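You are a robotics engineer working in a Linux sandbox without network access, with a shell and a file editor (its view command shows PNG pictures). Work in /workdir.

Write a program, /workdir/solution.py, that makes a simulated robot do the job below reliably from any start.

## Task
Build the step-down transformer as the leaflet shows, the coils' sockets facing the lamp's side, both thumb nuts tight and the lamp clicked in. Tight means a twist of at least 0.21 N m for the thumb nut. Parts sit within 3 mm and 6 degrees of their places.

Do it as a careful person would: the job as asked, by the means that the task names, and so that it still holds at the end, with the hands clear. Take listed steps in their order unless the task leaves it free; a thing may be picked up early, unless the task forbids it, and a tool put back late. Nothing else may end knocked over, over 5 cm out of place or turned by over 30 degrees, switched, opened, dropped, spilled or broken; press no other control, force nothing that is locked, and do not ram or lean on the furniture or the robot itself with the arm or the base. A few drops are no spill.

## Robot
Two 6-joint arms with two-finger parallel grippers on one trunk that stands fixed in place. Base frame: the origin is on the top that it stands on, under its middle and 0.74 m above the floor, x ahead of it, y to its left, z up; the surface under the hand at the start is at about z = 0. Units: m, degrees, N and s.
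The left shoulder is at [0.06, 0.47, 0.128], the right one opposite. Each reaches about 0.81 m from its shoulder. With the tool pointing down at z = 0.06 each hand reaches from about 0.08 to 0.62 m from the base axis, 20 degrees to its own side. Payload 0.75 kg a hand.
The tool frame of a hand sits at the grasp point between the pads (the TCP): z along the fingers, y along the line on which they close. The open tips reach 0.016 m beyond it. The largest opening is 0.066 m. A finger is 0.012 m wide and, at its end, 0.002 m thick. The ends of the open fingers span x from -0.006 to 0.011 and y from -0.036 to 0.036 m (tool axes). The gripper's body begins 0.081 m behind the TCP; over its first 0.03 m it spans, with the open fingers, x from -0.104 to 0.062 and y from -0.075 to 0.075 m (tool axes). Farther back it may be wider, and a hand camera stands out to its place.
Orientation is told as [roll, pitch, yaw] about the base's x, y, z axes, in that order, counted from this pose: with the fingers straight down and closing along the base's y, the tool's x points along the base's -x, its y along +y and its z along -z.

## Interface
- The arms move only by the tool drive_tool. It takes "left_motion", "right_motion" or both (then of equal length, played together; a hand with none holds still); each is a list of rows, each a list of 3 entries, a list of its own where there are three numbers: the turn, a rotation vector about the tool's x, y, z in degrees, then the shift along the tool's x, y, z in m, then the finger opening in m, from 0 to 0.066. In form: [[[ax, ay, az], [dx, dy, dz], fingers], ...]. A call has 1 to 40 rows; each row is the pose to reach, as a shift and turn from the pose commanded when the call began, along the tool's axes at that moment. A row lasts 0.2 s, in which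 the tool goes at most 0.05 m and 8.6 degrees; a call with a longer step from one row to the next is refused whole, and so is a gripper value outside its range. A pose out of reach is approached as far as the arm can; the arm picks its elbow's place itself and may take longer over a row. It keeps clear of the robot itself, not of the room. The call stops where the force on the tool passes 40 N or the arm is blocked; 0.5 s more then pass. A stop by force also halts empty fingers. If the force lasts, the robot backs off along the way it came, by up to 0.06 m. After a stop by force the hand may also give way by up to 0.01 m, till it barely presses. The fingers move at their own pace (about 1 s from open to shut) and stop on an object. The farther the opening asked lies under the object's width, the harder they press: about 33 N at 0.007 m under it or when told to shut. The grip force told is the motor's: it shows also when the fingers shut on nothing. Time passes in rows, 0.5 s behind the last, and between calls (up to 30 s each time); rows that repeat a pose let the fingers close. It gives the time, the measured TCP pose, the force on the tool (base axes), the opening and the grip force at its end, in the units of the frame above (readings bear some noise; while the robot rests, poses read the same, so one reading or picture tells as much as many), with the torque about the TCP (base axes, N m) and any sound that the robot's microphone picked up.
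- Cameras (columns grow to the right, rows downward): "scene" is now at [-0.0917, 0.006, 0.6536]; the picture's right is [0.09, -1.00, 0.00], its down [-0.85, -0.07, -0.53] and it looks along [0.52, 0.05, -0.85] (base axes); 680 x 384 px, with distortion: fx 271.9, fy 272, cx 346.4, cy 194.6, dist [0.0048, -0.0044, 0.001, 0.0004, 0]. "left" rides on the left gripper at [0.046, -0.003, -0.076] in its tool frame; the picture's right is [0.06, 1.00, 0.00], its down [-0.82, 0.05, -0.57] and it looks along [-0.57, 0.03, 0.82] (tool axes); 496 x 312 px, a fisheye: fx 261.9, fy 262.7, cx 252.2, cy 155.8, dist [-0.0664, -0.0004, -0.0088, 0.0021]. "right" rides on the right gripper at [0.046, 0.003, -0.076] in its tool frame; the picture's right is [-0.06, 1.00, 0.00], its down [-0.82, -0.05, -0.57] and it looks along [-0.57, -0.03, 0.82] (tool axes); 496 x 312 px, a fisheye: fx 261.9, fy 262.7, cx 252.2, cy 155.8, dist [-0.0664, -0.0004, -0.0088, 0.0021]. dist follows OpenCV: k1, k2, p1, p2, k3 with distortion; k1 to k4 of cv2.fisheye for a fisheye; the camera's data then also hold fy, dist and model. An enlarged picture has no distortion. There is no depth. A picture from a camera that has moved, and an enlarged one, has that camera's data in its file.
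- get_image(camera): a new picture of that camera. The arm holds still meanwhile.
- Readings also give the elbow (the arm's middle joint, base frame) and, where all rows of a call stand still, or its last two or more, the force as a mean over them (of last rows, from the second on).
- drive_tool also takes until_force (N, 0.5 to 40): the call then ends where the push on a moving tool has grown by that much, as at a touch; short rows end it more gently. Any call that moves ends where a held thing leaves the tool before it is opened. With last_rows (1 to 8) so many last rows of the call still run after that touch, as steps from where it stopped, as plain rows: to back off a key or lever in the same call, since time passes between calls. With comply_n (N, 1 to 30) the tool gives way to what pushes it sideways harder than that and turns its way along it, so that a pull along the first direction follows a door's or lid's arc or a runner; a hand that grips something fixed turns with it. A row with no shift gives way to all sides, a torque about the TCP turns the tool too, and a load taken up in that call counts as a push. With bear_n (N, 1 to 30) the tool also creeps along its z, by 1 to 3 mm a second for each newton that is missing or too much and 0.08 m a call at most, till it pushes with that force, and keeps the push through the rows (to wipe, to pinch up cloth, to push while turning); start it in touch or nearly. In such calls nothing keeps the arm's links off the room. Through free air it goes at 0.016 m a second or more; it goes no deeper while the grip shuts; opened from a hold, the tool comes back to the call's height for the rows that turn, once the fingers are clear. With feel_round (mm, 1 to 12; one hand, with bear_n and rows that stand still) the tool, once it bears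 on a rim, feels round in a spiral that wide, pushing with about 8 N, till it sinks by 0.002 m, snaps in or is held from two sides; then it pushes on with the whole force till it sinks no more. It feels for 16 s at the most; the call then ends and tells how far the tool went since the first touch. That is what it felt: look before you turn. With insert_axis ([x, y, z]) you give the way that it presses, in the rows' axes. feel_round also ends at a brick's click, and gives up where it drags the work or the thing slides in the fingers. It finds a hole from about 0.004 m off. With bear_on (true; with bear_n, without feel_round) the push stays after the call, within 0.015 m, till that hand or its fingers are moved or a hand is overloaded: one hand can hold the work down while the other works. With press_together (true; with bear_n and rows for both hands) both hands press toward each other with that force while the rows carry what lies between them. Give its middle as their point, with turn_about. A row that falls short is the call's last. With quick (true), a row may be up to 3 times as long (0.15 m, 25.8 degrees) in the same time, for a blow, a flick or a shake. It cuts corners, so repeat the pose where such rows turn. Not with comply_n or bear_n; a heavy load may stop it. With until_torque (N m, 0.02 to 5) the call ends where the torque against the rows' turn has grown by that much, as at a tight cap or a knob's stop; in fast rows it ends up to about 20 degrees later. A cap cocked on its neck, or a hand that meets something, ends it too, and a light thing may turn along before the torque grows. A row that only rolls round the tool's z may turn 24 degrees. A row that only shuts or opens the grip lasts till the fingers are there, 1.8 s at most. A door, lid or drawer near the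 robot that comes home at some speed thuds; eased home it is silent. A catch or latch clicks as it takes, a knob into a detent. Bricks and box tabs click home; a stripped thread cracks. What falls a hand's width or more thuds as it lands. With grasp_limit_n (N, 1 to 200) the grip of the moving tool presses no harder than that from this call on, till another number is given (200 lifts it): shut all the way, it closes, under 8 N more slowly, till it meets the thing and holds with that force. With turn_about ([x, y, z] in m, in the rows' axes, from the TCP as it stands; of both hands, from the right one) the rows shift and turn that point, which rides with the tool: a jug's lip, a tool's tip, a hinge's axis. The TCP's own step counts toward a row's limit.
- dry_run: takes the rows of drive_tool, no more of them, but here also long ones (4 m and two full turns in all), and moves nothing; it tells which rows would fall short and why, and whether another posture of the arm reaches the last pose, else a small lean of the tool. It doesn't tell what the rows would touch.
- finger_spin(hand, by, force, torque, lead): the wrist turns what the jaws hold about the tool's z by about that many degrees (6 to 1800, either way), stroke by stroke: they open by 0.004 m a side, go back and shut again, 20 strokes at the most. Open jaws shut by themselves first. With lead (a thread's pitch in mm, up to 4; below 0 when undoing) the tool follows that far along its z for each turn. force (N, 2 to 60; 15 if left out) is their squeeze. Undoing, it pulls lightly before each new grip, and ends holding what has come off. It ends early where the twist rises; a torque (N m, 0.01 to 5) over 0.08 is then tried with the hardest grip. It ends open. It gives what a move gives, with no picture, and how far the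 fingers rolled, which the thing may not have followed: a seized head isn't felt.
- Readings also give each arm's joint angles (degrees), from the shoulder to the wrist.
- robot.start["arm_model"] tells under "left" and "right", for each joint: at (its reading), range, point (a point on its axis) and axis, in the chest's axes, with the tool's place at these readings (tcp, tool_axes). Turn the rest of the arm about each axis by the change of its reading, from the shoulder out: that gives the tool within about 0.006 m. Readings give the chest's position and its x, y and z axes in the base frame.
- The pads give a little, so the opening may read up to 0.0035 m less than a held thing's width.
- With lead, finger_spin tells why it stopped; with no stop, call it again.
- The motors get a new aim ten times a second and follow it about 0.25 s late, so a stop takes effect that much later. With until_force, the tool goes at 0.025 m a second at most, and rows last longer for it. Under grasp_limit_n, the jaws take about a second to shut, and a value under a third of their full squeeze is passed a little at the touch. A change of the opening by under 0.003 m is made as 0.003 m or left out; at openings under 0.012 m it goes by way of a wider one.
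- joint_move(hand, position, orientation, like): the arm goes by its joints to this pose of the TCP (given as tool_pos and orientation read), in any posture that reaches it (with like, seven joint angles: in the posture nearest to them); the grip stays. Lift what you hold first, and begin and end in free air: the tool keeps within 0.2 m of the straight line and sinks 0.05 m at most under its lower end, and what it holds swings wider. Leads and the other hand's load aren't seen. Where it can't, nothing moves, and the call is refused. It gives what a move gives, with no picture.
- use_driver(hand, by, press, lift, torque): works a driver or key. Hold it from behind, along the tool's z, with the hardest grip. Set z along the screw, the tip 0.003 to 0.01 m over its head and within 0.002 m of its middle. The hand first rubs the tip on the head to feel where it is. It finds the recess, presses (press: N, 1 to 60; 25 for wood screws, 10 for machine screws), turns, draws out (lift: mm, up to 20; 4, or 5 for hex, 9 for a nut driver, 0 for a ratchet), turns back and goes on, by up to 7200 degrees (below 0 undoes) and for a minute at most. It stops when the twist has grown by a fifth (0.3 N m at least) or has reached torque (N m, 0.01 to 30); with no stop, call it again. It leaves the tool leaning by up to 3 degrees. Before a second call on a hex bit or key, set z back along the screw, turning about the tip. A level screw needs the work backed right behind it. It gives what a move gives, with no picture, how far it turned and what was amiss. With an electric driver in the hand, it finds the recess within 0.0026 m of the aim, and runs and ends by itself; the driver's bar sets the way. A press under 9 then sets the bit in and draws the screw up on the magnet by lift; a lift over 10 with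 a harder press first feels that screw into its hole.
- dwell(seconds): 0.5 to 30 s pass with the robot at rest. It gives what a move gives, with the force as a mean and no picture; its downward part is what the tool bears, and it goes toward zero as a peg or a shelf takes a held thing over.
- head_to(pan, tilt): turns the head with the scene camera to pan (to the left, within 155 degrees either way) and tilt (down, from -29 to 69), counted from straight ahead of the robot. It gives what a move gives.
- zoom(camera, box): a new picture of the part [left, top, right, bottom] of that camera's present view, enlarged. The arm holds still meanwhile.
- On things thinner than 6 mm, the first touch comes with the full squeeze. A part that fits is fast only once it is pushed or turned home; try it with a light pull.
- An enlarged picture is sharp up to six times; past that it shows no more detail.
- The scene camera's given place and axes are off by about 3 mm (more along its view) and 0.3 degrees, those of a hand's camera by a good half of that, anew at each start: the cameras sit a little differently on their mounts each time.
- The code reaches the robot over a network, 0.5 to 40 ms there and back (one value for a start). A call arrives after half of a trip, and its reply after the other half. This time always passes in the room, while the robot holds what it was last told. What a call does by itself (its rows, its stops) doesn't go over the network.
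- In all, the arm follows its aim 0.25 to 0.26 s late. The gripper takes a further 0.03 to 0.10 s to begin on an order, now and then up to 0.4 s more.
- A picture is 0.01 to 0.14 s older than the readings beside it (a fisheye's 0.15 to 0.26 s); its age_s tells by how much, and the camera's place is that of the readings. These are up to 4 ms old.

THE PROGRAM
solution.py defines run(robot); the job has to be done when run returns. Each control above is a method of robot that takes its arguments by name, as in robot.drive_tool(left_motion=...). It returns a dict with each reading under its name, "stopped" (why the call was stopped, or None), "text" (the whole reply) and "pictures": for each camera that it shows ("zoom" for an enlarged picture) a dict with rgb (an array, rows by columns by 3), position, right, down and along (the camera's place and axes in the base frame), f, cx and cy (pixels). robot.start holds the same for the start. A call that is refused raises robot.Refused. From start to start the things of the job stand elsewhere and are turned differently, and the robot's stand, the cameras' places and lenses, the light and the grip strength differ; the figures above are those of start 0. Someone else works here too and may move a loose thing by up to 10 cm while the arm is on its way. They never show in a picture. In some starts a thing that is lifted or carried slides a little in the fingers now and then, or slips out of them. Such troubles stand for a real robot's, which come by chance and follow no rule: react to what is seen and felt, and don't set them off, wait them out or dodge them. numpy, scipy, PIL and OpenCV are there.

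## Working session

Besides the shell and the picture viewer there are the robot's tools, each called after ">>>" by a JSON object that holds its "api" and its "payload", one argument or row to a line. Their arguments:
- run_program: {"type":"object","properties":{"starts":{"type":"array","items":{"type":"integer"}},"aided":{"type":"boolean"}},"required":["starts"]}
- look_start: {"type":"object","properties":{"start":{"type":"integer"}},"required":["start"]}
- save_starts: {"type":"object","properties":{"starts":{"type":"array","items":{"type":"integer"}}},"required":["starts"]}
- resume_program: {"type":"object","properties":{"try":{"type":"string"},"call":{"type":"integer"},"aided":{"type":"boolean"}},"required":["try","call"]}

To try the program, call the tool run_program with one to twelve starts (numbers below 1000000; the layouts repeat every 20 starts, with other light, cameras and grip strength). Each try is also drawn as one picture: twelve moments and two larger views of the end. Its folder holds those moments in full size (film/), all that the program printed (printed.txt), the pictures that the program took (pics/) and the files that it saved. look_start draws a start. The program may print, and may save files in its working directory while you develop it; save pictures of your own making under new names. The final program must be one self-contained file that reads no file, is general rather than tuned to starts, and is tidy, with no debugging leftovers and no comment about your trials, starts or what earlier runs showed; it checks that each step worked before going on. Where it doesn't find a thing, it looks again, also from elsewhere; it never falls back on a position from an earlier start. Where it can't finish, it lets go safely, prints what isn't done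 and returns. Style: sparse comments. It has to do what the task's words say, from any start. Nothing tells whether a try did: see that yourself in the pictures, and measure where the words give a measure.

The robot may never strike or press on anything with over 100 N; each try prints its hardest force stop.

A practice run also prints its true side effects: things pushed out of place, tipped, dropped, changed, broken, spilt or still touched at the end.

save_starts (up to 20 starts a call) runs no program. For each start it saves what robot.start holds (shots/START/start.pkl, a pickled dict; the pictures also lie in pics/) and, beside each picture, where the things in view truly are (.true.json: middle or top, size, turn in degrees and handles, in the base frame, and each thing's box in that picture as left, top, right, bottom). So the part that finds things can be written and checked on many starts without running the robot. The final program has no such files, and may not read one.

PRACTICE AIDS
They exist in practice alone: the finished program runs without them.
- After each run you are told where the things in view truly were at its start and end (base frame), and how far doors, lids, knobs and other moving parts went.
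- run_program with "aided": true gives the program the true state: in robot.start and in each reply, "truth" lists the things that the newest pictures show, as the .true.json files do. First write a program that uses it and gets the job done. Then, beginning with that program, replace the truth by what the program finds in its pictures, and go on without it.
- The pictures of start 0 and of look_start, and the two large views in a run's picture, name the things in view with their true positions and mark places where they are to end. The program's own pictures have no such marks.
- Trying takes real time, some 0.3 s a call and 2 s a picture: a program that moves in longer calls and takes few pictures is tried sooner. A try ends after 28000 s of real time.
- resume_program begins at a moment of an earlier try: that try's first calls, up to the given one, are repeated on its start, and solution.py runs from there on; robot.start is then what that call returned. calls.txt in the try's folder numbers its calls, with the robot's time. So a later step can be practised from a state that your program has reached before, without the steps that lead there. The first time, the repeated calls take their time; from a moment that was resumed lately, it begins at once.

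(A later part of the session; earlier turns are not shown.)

```bash
cd /workdir && ls && wc -l src/*
```

```text
build.py
dev.py
devu.py
e0.py
e1.py
e10.py
e11.py
e12.py
e2.py
e3.py
e4.py
e5.py
e6.py
e7.py
e8.py
e9.py
explib.py
fake.py
lg.sh
m1.py
m10.py
m11.py
m12.py
m13.py
m14.py
m2.py
m3.py
m4.py
m5.py
m6.py
m7.py
m8.py
m9.py
mont.py
pics
pshapes.py
py
recview.py
replay.py
rs.sh
runs
shots
showrec.py
solution.py
src
start0
sub.py
t_plan.py
t_survey.py
tmp
z_dev.py
  233 src/a_geom.py
  179 src/b_shapes.py
  225 src/c_fit.py
   41 src/d_kin.py
  207 src/e_arm.py
   76 src/f_things.py
  344 src/g_eyes.py
  199 src/h_plan.py
  406 src/i_work.py
   78 src/j_main.py
 1988 total
```

```bash
cd /workdir && cat src/a_geom.py src/b_shapes.py src/c_fit.py
```

```text
import heapq
import itertools
from functools import cached_property

import cv2
import numpy as np
from scipy.optimize import least_squares
from scipy.spatial import ConvexHull
from scipy.spatial.transform import Rotation

MM = 0.001
DEG = np.pi / 180
X, Y, Z = np.eye(3)


# ---------------------------------------------------------------- poses

def pose(R=None, p=(0, 0, 0)):
    T = np.eye(4)
    if R is not None:
        T[:3, :3] = R
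    T[:3, 3] = p
    return T


def rot(v):
    return cv2.Rodrigues(np.asarray(v, float))[0]


def rotvec(R):
    return Rotation.from_matrix(R[:3, :3]).as_rotvec()


def shift(x=0.0, y=0.0, z=0.0):
    return pose(None, (x, y, z))


def turn(axis, angle):
    return pose(rot(np.asarray(axis, float) * angle))


def flat(x, y, yaw, z=0.0):
    return pose(rot(Z * yaw), (x, y, z))


def twist(v):
    return pose(rot(v[3:6]), v[:3])


def offset_of(T):
    return np.r_[T[:3, 3], rotvec(T)]


def inv(T):
    return pose(T[:3, :3].T, -T[:3, :3].T @ T[:3, 3])


def nudge(T, v):
    """T shifted by v[:3] and turned about its own origin by v[3:], both in the outer axes."""
    return pose(rot(v[3:6]) @ T[:3, :3], T[:3, 3] + v[:3])


def gap_to(A, B):
    """The nudge that takes A to B."""
    return np.r_[B[:3, 3] - A[:3, 3], rotvec(B[:3, :3] @ A[:3, :3].T)]


def apply(T, P):
    return np.asarray(P, float) @ T[:3, :3].T + T[:3, 3]


def yaw_of(T):
    return np.arctan2(T[1, 0], T[0, 0])


def wrap(a, period=2 * np.pi):
    return (a + period / 2) % period - period / 2


def norm(v):
    return float(np.linalg.norm(v))


def unit(v):
    return v / np.maximum(np.linalg.norm(v, axis=-1, keepdims=True), 1e-12)


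# ---------------------------------------------------------------- shapes

class Shape:
    """Edges that show in a picture, and convex solids that hide them. Built in mm, kept in m.

    paint(x, y, z) names the colour of a spot, and pad is the room to be kept round the shape."""

    def __init__(self, name, paint=None, spacing=5, pad=0):
        self.name, self.paint, self.spacing, self.pad = name, paint, spacing * MM, pad * MM
        self.lines, self.rings, self.cones, self.solids, self.hulls = [], [], [], [], []

    def line(self, a, b, weight=1.0):
        self.lines.append((np.array(a, float) * MM, np.array(b, float) * MM, weight))

    def loop(self, points, weight=1.0):
        for a, b in zip(points, points[1:] + points[:1]):
            self.line(a, b, weight)

    def rect(self, hx, hy, z, at=(0, 0), weight=1.0):
        self.loop([(at[0] + i * hx, at[1] + j * hy, z) for i, j in ((-1, -1), (1, -1), (1, 1), (-1, 1))], weight)

    def uprights(self, hx, hy, z0, z1, at=(0, 0), weight=1.0):
        for i, j in itertools.product((-1, 1), repeat=2):
            x, y = at[0] + i * hx, at[1] + j * hy
            self.line((x, y, z0), (x, y, z1), weight)

    def ring(self, r, z, at=(0, 0), weight=1.0):
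        self.rings.append((np.array([at[0], at[1], z]) * MM, r * MM, weight))

    def solid(self, points):
        points = np.array(points, float) * MM
        hull = ConvexHull(points)
        self.solids.append(np.unique(np.round(hull.equations, 7), axis=0))
        self.hulls.append(points[hull.vertices])

    def block(self, xs, ys, zs):
        self.solid(list(itertools.product(xs, ys, zs)))

    def round(self, profile, at=(0, 0), weight=1.0):
        """A convex turned body from (radius, height) pairs."""
        for (r0, z0), (r1, z1) in zip(profile, profile[1:]):
            if weight:
                self.cones.append((np.array(at) * MM, r0 * MM, z0 * MM, r1 * MM, z1 * MM, weight))
        around = np.arange(16) * np.pi / 8
        self.solid([(at[0] + r * np.cos(a), at[1] + r * np.sin(a), z) for r, z in profile for a in around])

    def outline(self, eye, step, counts=None):
        """Points along the edges as seen from the eye, with their directions and weights."""
        lines = list(self.lines)
        for at, r0, z0, r1, z1, weight in self.cones:
            off = eye[:2] - at
            reach = (r0 + (r1 - r0) * (eye[2] - z0) / (z1 - z0)) / max(norm(off), 1e-9)
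            for side in (-1, 1):
                a = np.arctan2(off[1], off[0]) + side * np.arccos(np.clip(reach, -1, 1))
                d = np.array([np.cos(a), np.sin(a)])
                lines.append((np.r_[at + r0 * d, z0], np.r_[at + r1 * d, z1], weight * (abs(reach) < 0.95)))
        if counts is None:
            counts = [max(1, int(norm(b - a) / step)) for a, b, _ in lines]
            counts += [max(12, int(2 * np.pi * r / step)) for _, r, _ in self.rings]
        P, D, W = [], [], []
        for (a, b, weight), n in zip(lines, counts):
            P.append(a + (np.arange(n)[:, None] + 1) / (n + 1) * (b - a))
            D.append(np.tile(unit(b - a), (n, 1)))
            W.append(np.full(n, weight))
        for (c, r, weight), n in zip(self.rings, counts[len(lines):]):
            a = np.arange(n) * 2 * np.pi / n
            P.append(c + r * np.c_[np.cos(a), np.sin(a), 0 * a])
            D.append(np.c_[-np.sin(a), np.cos(a), 0 * a])
            W.append(np.full(n, weight))
        return np.vstack(P), np.vstack(D), np.concatenate(W), counts

    @cached_property
    def corners(self):
        return np.vstack(self.hulls)

    @cached_property
    def bounds(self):
        return self.corners.min(0), self.corners.max(0)

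    @cached_property
    def centre(self):
        return sum(self.bounds) / 2

    @cached_property
    def radius(self):
        return np.linalg.norm(self.corners - self.centre, axis=1).max()

    @cached_property
    def skin(self):
        """Points spread over the surface."""
        rims, faces = [], []
        for points in self.hulls:
            for a, b, c in points[ConvexHull(points).simplices]:
                n = int(max(norm(a - b), norm(b - c), norm(c - a)) / self.spacing * 1.5) + 1
                i, j = (m.ravel() for m in np.mgrid[:n + 1, :n + 1])
                P = a + np.outer(i / n, b - a) + np.outer(j / n, c - a)
                rims.append(P[(i + j <= n) & (i * j * (n - i - j) == 0)])
                faces.append(P[(i + j < n) & (i * j > 0)])
        P = np.vstack([self.corners] + rims + faces)
        P = P[np.unique(np.floor(P / self.spacing + 0.37).astype(int), axis=0, return_index=True)[1]]
        return P[self.distance(P) > -0.3 * MM]

    @cached_property
    def spots(self):
        """Surface points whose colour is known, and those colours."""
        P = self.skin[np.random.default_rng(0).permutation(len(self.skin))]
        paints = np.array([self.paint(*p / MM) or '' for p in P])
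        return P[paints != ''][:400], paints[paints != ''][:400]

    def distance(self, P):
        """A lower bound of each point's distance from the solids; below 0 inside."""
        return np.min([(P @ s[:, :3].T + s[:, 3]).max(1) for s in self.solids], axis=0)

    def hides(self, P, eye, skin=0.25 * MM):
        """Which of the points lie behind one of the solids, as seen from the eye."""
        hidden = np.zeros(len(P), bool)
        ray, to_centre = P - eye, self.centre - eye
        t = np.clip(ray @ to_centre / (ray * ray).sum(1), 0, 1)
        near = np.flatnonzero(np.linalg.norm(t[:, None] * ray - to_centre, axis=1) < self.radius)
        for planes in self.solids if len(near) else ():
            at_eye = planes[:, :3] @ eye + planes[:, 3] + skin
            if at_eye.max() < 0.012:
                continue
            at_point = P[near] @ planes[:, :3].T + planes[:, 3] + skin
            rate = at_eye - at_point
            t = -at_point / np.where(np.abs(rate) < 1e-12, 1e-12, rate)
            enter = np.where(rate < 0, t, 0).max(1)
            leave = np.where(rate >= 0, t, 1).min(1)
            hidden[near] |= np.maximum(enter, 0) < np.minimum(leave, 1)
        return hidden


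def room(moving, still, enough=0.03):
    """The least gap between two lists of (shape, pose), told up to 'enough'."""
    least = enough
    for shape, T in moving:
        centre = apply(T, shape.centre)
        for other, S in still:
            pad, (low, high) = shape.pad + other.pad, other.bounds
            c = (centre - S[:3, 3]) @ S[:3, :3]
            if norm(c - np.clip(c, low, high)) - shape.radius - pad < least:
                P = apply(inv(S) @ T, shape.skin)
                P = P[((P > low - least - pad) & (P < high + least + pad)).all(1)]
                if len(P):
                    least = min(least, other.distance(P).min() - pad)
    return least


# The foot's x runs to the right and its y away from the lamp's side; so do the parts' once they are built in.
PLATE_TOP, ROW_Y, POST_X, POST_TOP, STUD_TOP = 16, 15, 82, 112, 132
SOCKET, SOCKET_TOP = (60, -37), 27
SIGNS = (-1, 1)


def foot_shape():
    def paint(x, y, z):
        if abs(x + 35) < 58 and abs(y + 41) < 14:
            return 'pale' if abs(x + 35) < 52 and abs(y + 41) < 8 else None
        return 'teal' if z < 29 and np.hypot(x - SOCKET[0], y - SOCKET[1]) > 18 else None

    s, h = Shape('foot', paint), PLATE_TOP
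    s.rect(106, 56, h, weight=0.25)
    for z, i in itertools.product((6, 12), SIGNS):
        s.line((i * 110, -56, z), (i * 110, 56, z))
        s.line((-106, i * 60, z), (106, i * 60, z))
    s.solid([(i * x, j * y, z) for i in SIGNS for j in SIGNS for x, y, z in
             ((106, 56, h), (110, 56, 12), (106, 60, 12), (110, 56, 6), (106, 60, 6), (106, 56, 0))])
    s.rect(55.1, 11.1, h + 0.2, (-35, -40.9))
    for hx, hy, z, weight in ((52, 17, 28, 1), (52, 17, h, 0.6), (45.5, 10.5, 26, 1), (47.5, 12.5, 28, 0.3)):
        s.rect(hx, hy, z, (0, ROW_Y), weight)
    for i in SIGNS:
        wall = ((6.5, h), (6.5, 28), (2, 28), (0, 26), (0, h))
        s.solid([(i * (45.5 + d), ROW_Y + y, z) for y in (-17, 17) for d, z in wall])
        s.solid([(x, ROW_Y + i * (10.5 + d), z) for x in (-45.5, 45.5) for d, z in wall])
        at = (i * POST_X, ROW_Y)
        hexagon = [(at[0] + 8 * np.cos(a), ROW_Y + 8 * np.sin(a)) for a in np.arange(6) * np.pi / 3]
        for x, y in hexagon:
            s.line((x, y, h + 8), (x, y, POST_TOP - 1))
        s.loop([(x, y, POST_TOP - 1) for x, y in hexagon])
        s.solid([(x, y, z) for x, y in hexagon for z in (h, POST_TOP - 1)])
        s.round([(4, POST_TOP - 1), (4, STUD_TOP - 2), (3, STUD_TOP)], at)
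        s.ring(3, STUD_TOP, at, 0.7)
    s.ring(9.25, SOCKET_TOP, SOCKET)
    s.ring(15.4, SOCKET_TOP - 1, SOCKET)
    s.ring(15.4, h, SOCKET, 0.7)
    for a in np.arange(10) * np.pi / 5:
        s.solid([(SOCKET[0] + r * np.cos(b), SOCKET[1] + r * np.sin(b), z) for b in (a, a + np.pi / 5)
                 for r, z in ((9.7, h), (9.7, SOCKET_TOP), (15.4, h), (15.4, SOCKET_TOP - 1))])
    return s


def core_shape():
    s = Shape('core', lambda x, y, z: 'steel')
    profile = [(-45, 0), (45, 0), (45, 76), (25, 76), (25, 20), (-25, 20), (-25, 76), (-45, 76)]
    for y in (-10, 10):
        s.loop([(x, y, z) for x, z in profile])
    for x, z in profile:
        s.line((x, -10, z), (x, 10, z))
    s.block((-45, 45), (-10, 10), (0, 20))
    for i in SIGNS:
        s.block((i * 25, i * 45), (-10, 10), (0, 76))
    return s


def coil_shape(colour):
    s = Shape(colour + ' coil', lambda x, y, z: colour if abs(z - 25) > 19 else 'copper' if y > -20 else None)
    for z, i in itertools.product((0, 50), SIGNS):
        down = 1 if z else -1
        lip = [(d, z - down * depth) for d, depth in ((25, 5), (25, 0), (12.6, 0), (10.6, 2), (10.6, 5))]
        s.solid([(i * d, y, h) for y in (-25, 25) for d, h in lip])
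        s.solid([(x, i * d, h) for x in (-25, 25) for d, h in lip])
        s.line((i * 23.4, -18, z - down * 5), (i * 23.4, 18, z - down * 5))
    for z, down in ((0, -1), (50, 1)):
        s.rect(25, 25, z)
        s.rect(25, 25, z - down * 5)
        s.uprights(25, 25, z, z - down * 5)
        s.rect(10.6, 10.6, z - down * 2)
        s.rect(12.6, 12.6, z, weight=0.3)
        s.line((-18, 23.4, z - down * 5), (18, 23.4, z - down * 5))
    s.solid([(i * x, j * y, z) for i in SIGNS for j in SIGNS for x, y in ((23.4, 20), (20, 23.4)) for z in (5, 45)])
    s.loop([(-15.1, -25.2, 26.8), (15.1, -25.2, 26.8), (15.1, -25.2, 43.1), (-15.1, -25.2, 43.1)])
    return s


def bar_shape(name, hx, hy, height, colour):
    s = Shape(name, lambda x, y, z: colour)
    s.rect(hx, hy, 0)
    s.rect(hx, hy, height)
    s.uprights(hx, hy, 0, height)
    s.block((-hx, hx), (-hy, hy), (0, height))
    return s


def clamp_shape():
    s = bar_shape('clamp bar', 100, 12, 10, 'alloy')
    for i, z in itertools.product(SIGNS, (0, 10)):
        s.ring(4.75, z, (i * POST_X, 0))
    return s


def nut_shape(name):
    s = Shape(name, lambda x, y, z: 'black', spacing=3)
    s.round([(14.9, 5.9), (14.9, 17)], weight=0.4)
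    s.round([(9.5, 0), (9.5, 5)], weight=0.6)
    s.round([(13.9, 5), (14.9, 5.9), (14.9, 17), (13.9, 18)], weight=0)
    for r, z, weight in ((14.9, 5.9, 0.8), (14.9, 17, 0.8), (13.9, 18, 0.4), (4.37, 18, 1.5), (4.37, 0, 1.5), (9.5, 0, 0.4)):
        s.ring(r, z, weight=weight)
    return s


def lamp_shape():
    s = Shape('lamp', lambda x, y, z: 'yellow' if z > 29 else 'black' if 11 < z < 27 else None, spacing=3)
    s.round([(8, 0), (9, 1), (9, 10.6)])
    s.round([(12.5, 10.6), (13.5, 11.6), (13.5, 27), (12.5, 28)])
    s.round([(12.55, 28), (12.55, 34.8), (8.9, 41.1), (0.5, 43.3)])
    for r, z in ((8, 0), (9, 10.6), (12.5, 10.6), (12.55, 28)):
        s.ring(r, z)
    s.ring(8.9, 41.1, weight=0.5)
    return s


def leaflet_shape():
    """A board that leans back on a stand; its origin is under the middle of its lower edge."""
    def at(x, up):
        return x, up * np.sin(31 * DEG), 3 + up * np.cos(31 * DEG)

    def paint(x, y, z):
        if y < 0.6 * z + 1:
            return 'black' if 78 < x < 192 and 15 < z < 68 else 'pale'

    s = Shape('leaflet', paint, spacing=15, pad=6)
    corners = [at(-210, 0), at(210, 0), at(210, 301), at(-210, 301)]
    s.loop(corners)
    s.loop([at(74, 12), at(196, 12), at(196, 78), at(74, 78)])
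    for x, up in zip((-202, -67.5, 67.5, 202), (8, 95, 183, 271)):
        s.line(at(x, 8), at(x, 271), 0.3)
        s.line(at(-202, up), at(202, up), 0.3)
    s.solid(corners + [(x, y, 0) for x in (-210, 210) for y in (2, 193)])
    return s


def trunk_shapes():
    """The mast and the two shoulders, with their poses."""
    mast = Shape('mast', spacing=12, pad=4)
    mast.round([(54, 0), (54, 15), (44, 60)], weight=0)
    mast.solid([(x + 21 * np.cos(a), 21 * np.sin(a), z) for x, z in ((0, 30), (-170, 600)) for a in np.arange(8) * np.pi / 4])
    base = Shape('shoulder', spacing=12, pad=3)
    plate = ((108, 44), (45, 108), (-40, 108), (-85, 64), (-200, 64))
    base.solid([(x, i * y, z) for x, y in plate for i in SIGNS for z in (0, 20)])
    base.round([(72, 20), (66, 85), (30, 150)], weight=0)
    base.block((-195, -50), (-48, 48), (0, 65))
    return [(mast, np.eye(4))] + [(base, shift(0.06, i * 0.47)) for i in SIGNS]


def finger_shape():
    """Its origin is on the pad's face at the TCP, and its y points outward."""
    s = Shape('finger', spacing=4)
    s.solid([(x, y, 16) for x in (-6, 7) for y in (0, 2.5)] + [(x, 0, z) for x in (-19, 20) for z in (-42, -60)]
            + [(x, y, z) for x in (-12, 21) for y, z in ((23, -45), (25, -60))])
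    s.block((-22, 22), (0, 27), (-81, -58))
    return s


def mirrored(shape):
    s = Shape(shape.name, spacing=shape.spacing / MM)
    for points in shape.hulls:
        s.solid(points * (1, -1, 1) / MM)
    return s


def link_shapes():
    """The arm's pieces, by the frame that carries them."""
    boxes = {6: [((-24, 24), (-75, 75), (-108, -80)), ((-106, -58), (-22, 22), (-135, -81)),
                 ((-60, -20), (-14, 14), (-128, -104)), ((24, 62), (-11, 11), (-100, -74)),
                 ((-24, 24), (-26, 26), (-165, -105))],
             4: [((-22, 22), (-32, 32), (-20, 40))],
             3: [((-24, 24), (-38, 38), (-105, 20))],
             2: [((-22, 22), (-30, 30), (-25, 200))],
             1: [((-22, 22), (-32, 32), (40, 300)), ((-22, 85), (-32, 32), (275, 325))]}
    shapes = {}
    for frame, blocks in boxes.items():
        shapes[frame] = Shape('arm', spacing=9 if frame == 6 else 14, pad=3 if frame == 6 else 6)
        for block in blocks:
            shapes[frame].block(*block)
    return shapes


# ---------------------------------------------------------------- fitting shapes to pictures

# Colours as boxes in (lightness, red over blue, green over both), each as a logarithm over the table's colour.
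PAINTS = {'red': ((-2.2, 0.2), (0.4, 3), (-3, -0.2)), 'blue': ((-2.2, 0.2), (-3, -0.98), (-1, 0.15)),
          'green': ((-2.2, 0.2), (-3, -0.1), (0.28, 3)), 'yellow': ((-1.3, 0.6), (0.45, 3), (0.1, 3)),
          'copper': ((-1.8, 0.1), (0.35, 3), (-0.3, 0.15)), 'teal': ((-1.7, -0.2), (-1.08, -0.5), (-0.15, 0.15)),
          'black': ((-4, -0.8), (-0.52, 0.1), (-0.17, 0.1)), 'steel': ((-1.2, -0.25), (-0.52, -0.04), (-0.13, 0.08)),
          'alloy': ((-0.75, 0.3), (-0.48, -0.1), (-0.13, 0.08)), 'pale': ((-0.4, 1), (-0.52, -0.13), (-0.15, 0.1)),
          'table': ((-0.6, 0.5), (-0.11, 0.15), (-0.08, 0.08))}


class View:
    """A picture without distortion, with the pose that its camera is told to have (T) and truly has (eye)."""

    def __init__(self, pic):
        self.rgb = np.asarray(pic['rgb'])
        self.h, self.w = self.rgb.shape[:2]
        self.f, self.c = float(pic['f']), np.array([pic['cx'], pic['cy']], float)
        u, _, vt = np.linalg.svd(np.column_stack([pic['right'], pic['down'], pic['along']]))
        self.T = self.eye = pose(u @ vt, pic['position'])
        self.img = cv2.GaussianBlur(np.sqrt(self.rgb.astype(np.float32) / 255 + 0.02), (0, 0), 0.7)
        self.maps, self.hiders, self.table = {}, [], None

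    def project(self, P):
        return self.c + self.f * P[..., :2] / np.maximum(P[..., 2:], 1e-3)

    def pixel(self, P):
        return self.project(apply(inv(self.eye), P))

    def ground(self, uv, z=0.0):
        """Where the rays through these pixels meet the level z; NaN where they don't."""
        uv = np.asarray(uv, float)
        rays = np.concatenate([(uv - self.c) / self.f, np.ones(uv.shape[:-1] + (1,))], -1) @ self.eye[:3, :3].T
        return self.eye[:3, 3] + rays * (z - self.eye[2, 3]) / np.where(rays[..., 2:] < -0.1, rays[..., 2:], np.nan)

    def cover(self, things):
        """The pixels that these (shape, pose) fill."""
        mask, near = np.zeros((self.h, self.w), np.uint8), 0.015
        for shape, T in things:
            to_cam = inv(self.eye) @ T
            for points in shape.hulls:
                C = apply(to_cam, points)
                a, b = C[C[:, 2] > near], C[C[:, 2] <= near]
                if len(a):
                    cut = a[:, None] + (b - a[:, None]) * ((a[:, 2:] - near) / (a[:, 2:] - b[:, 2]))[..., None]
                    uv = np.clip(self.project(np.vstack([a, cut.reshape(-1, 3)])), -30000, 30000)
                    cv2.fillConvexPoly(mask, cv2.convexHull(np.round(uv).astype(np.int32)), 1)
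        return mask

    @cached_property
    def tones(self):
        r, g, b = np.log(cv2.GaussianBlur(self.rgb.astype(np.float32), (0, 0), 1.0) + 12).transpose(2, 0, 1)
        return np.dstack([(r + g + b) / 3, r - b, g - (r + b) / 2])

    def ink(self, paint):
        """How well each pixel goes with the paint."""
        if paint not in self.maps:
            low, high = np.array(PAINTS[paint], np.float32).T
            tones = self.tones - self.table
            inside = np.minimum(tones - low, high - tones) / np.array([0.2, 0.08, 0.06], np.float32)
            self.maps[paint] = np.clip(inside.min(2) + 0.5, 0, 1)
        return self.maps[paint]

    def inside(self, uv, margin=3):
        return (uv > margin).all(-1) & (uv < (self.w - 1 - margin, self.h - 1 - margin)).all(-1)

    def sample(self, uv, img=None):
        uv = np.asarray(uv, np.float32)
        grid = uv.reshape(len(uv), -1, 2)
        out = cv2.remap(self.img if img is None else img, grid[..., 0], grid[..., 1], cv2.INTER_LINEAR,
                        borderMode=cv2.BORDER_REPLICATE)
        return out.reshape(uv.shape[:-1] + (-1,))

    def edges_across(self, uv, normal, reach, keep=4):
        """The strongest colour steps on a line across each point: their offsets and their strengths."""
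        s = np.arange(-reach - 1.0, reach + 1.01, 0.5)
        along = normal[:, ::-1] * (1, -1)
        line = uv[:, None] + s[None, :, None] * normal[:, None]
        colours = sum(self.sample(line + k * along[:, None]) for k in (-1.5, -0.5, 0.5, 1.5)) / 4
        g = np.linalg.norm(colours[:, 2:] - colours[:, :-2], axis=2)
        a, b, c = g[:, :-2], g[:, 1:-1], g[:, 2:]
        peak = np.where((b > a) & (b >= c), b, 0)
        best = np.argsort(-peak, axis=1)[:, :keep]
        a, b, c, peak = (np.take_along_axis(m, best, 1) for m in (a, b, c, peak))
        offset = s[2:-2][best] + 0.25 * np.clip((a - c) / np.minimum(a - 2 * b + c, -1e-9), -1, 1)
        return offset, peak ** 2 / (peak ** 2 + 0.02 ** 2) * (peak > 0.008)

    def edge_maps(self, blur):
        """How much of an edge there is at each pixel, for twelve directions."""
        if blur not in self.maps:
            img = cv2.GaussianBlur(self.img, (0, 0), 0.8)
            gx, gy = (cv2.Sobel(img, cv2.CV_32F, i, 1 - i) / 8 for i in (1, 0))
            xx, xy, yy = (gx * gx).sum(2), (gx * gy).sum(2), (gy * gy).sum(2)
            energy = xx + yy
            sharp = np.sqrt(energy)
            ridge = np.clip((sharp - cv2.GaussianBlur(sharp, (0, 0), 3.0)), 0, None)
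            strength = ridge / (ridge + 0.008)
            maps = []
            for a in np.arange(12) * np.pi / 12:
                share = (xx * np.cos(a) ** 2 + xy * np.sin(2 * a) + yy * np.sin(a) ** 2) / (energy + 1e-9)
                m = (strength * share ** 6).astype(np.float32)
                size = 2 * int(blur / 2) + 1
                maps.append(cv2.GaussianBlur(cv2.dilate(m, np.ones((size, size))), (0, 0), blur / 2))
            self.maps[blur] = np.array(maps)
        return self.maps[blur]


def unhidden(P, eye, shape, T, hiders):
    """The indices of those of the shape's points that the eye, given in the shape's frame, can see."""
    ok = np.flatnonzero(~shape.hides(P, eye))
    for other, T_other in hiders:
        if other is not shape and len(ok):
            there = inv(T_other) @ T
            ok = ok[~other.hides(apply(there, P[ok]), apply(there, eye))]
    return ok


def seen_edges(view, eye_pose, shape, T, hiders=(), spacing=5):
    """Edge points of the shape that show in the view: their places, pixels, normals and weights."""
    to_cam = inv(eye_pose) @ T
    eye = inv(to_cam)[:3, 3]
    P, D, W, _ = shape.outline(eye, spacing * max(norm(eye - shape.centre), 0.05) / view.f)
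    C = apply(to_cam, P)
    uv = view.project(C)
    along = view.project(C + 1e-4 * D @ to_cam[:3, :3].T) - uv
    length = np.linalg.norm(along, axis=1) * C[:, 2] / view.f / 1e-4
    ok = np.flatnonzero((C[:, 2] > 0.02) & view.inside(uv) & (W > 0) & (length > 0.15))
    ok = ok[unhidden(P[ok], eye, shape, T, hiders)]
    return P[ok], uv[ok], unit(along[ok])[:, ::-1] * (1, -1), W[ok] * np.minimum(length[ok], 1)


def seen_spots(view, eye_pose, shape, T, hiders=()):
    """The pixels of the shape's painted spots that show in the view, and their paints."""
    to_cam = inv(eye_pose) @ T
    P, paints = shape.spots
    C = apply(to_cam, P)
    ok = np.flatnonzero((C[:, 2] > 0.02) & view.inside(view.project(C)))
    ok = ok[unhidden(P[ok], inv(to_cam)[:3, 3], shape, T, hiders)]
    return view.project(C[ok]), paints[ok]


def paint_match(view, shape, T, hiders=()):
    uv, paints = seen_spots(view, view.eye, shape, T, hiders)
    return float(np.mean([view.ink(p)[v, u] for (u, v), p in zip(np.round(uv).astype(int), paints)] or [0]))


def slide(view, eye, things, hiders, reach, blur=4, painted=0.5):
    """Shifts the things' edges and paints over the picture; gives the best score, their middle pixel and its shift."""
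    step = max(1, blur // 2)
    r = int(np.ceil(reach / step)) * step

    def window(key, uv):
        if (key, r) not in view.maps:
            view.maps[key, r] = np.pad(view.ink(key) if key in PAINTS else view.edge_maps(key[0])[key[1]], r)
        u, v = uv
        return view.maps[key, r][v:v + 2 * r + 1:step, u:u + 2 * r + 1:step]

    hiders = list(things) + list(hiders)
    found = [seen_edges(view, eye, shape, T, hiders, spacing=8) for shape, T in things]
    uv, normal, weight = (np.concatenate([f[i] for f in found]) for i in (1, 2, 3))
    if len(uv) < 5:
        return 0.0, view.c, np.zeros(2)
    bins = np.round(np.arctan2(normal[:, 1], normal[:, 0]) / (np.pi / 12)).astype(int) % 12
    weight = (weight / (weight.sum() + 3)).astype(np.float32)
    score = sum(w * window((blur, b), p) for b, p, w in zip(bins, np.round(uv).astype(int), weight))
    for shape, T in things if painted else ():
        spots, paints = seen_spots(view, eye, shape, T, hiders)
        inks = sum(window(paint, p) for p, paint in zip(np.round(spots).astype(int), paints))
        score = score + painted * inks / (len(spots) + 3) / len(things)
    row, column = np.unravel_index(score.argmax(), score.shape)
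    return float(score[row, column]), uv.mean(0), np.array([column, row]) * step - r


class Fit:
    """Finds the numbers x for which the shapes match the pictures.

    scene(x) lists (view, camera pose, [(shape, pose) to fit], [(shape, pose) that only hide])."""

    def __init__(self, scene, sigma, x=None, reaches=(8, 4, 2.5)):
        sigma = np.asarray(sigma, float)
        prior = np.diag(sigma ** -2.0) if sigma.ndim == 1 else np.linalg.inv(sigma)
        self.x = np.zeros(len(prior)) if x is None else np.array(x, float)
        for reach in reaches:
            self.refine(scene, prior, reach)

    def refine(self, scene, prior, reach):
        x, eps = self.x, 1e-6
        varied = [scene(x + eps * e) for e in np.eye(len(x))]
        J, offsets, strengths, weights, groups = [], [], [], [], []
        for i, (view, eye, things, hiders) in enumerate(scene(x)):
            for k, (shape, T) in enumerate(things):
                P, uv, normal, w = seen_edges(view, eye, shape, T, list(things) + list(hiders))
                if len(P) == 0:
                    continue
                moved = [view.project(apply(inv(v[i][1]) @ v[i][2][k][1], P)) for v in varied]
                J.append(np.column_stack([((m - uv) * normal).sum(1) / eps for m in moved]))
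                offset, strength = view.edges_across(uv, normal, reach)
                offsets.append(offset), strengths.append(strength), weights.append(w)
                groups += [(i, shape.name)] * len(P)
        self.match, self.points, self.cov = {}, {}, np.linalg.inv(prior)
        if not J:
            return
        J, offsets, strengths, weights = (np.concatenate(m) for m in (J, offsets, strengths, weights))
        dx, rows = np.zeros(len(x)), np.arange(len(J))
        for width in np.geomspace(max(reach / 2, 0.8), 0.8, 7):
            miss = offsets - (J @ dx)[:, None]
            trust = strengths / (1 + (miss / width) ** 2) ** 2
            pick = trust.argmax(1)
            w = weights * trust[rows, pick] / (2.5 * width) ** 2
            H = J.T @ (J * w[:, None]) + prior
            dx = np.linalg.solve(H, J.T @ (w * offsets[rows, pick]) - prior @ x)
        self.x, self.cov = x + dx, np.linalg.inv(H)
        hit = (strengths * (np.abs(offsets - (J @ dx)[:, None]) < 1.2)).max(1)
        for group in set(groups):
            mine = np.array([g == group for g in groups])
            self.points[group] = weights[mine].sum()
            self.match[group] = (weights * hit)[mine].sum() / weights[mine].sum()

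    def quality(self, name=None, view=None):
        """The share of a shape's edge points that lie on an edge, and how many there are."""
        keys = [g for g in self.match if name in (None, g[1]) and view in (None, g[0])]
        n = sum(self.points[g] for g in keys)
        return (sum(self.match[g] * self.points[g] for g in keys) / n if n else 0.0), n
```

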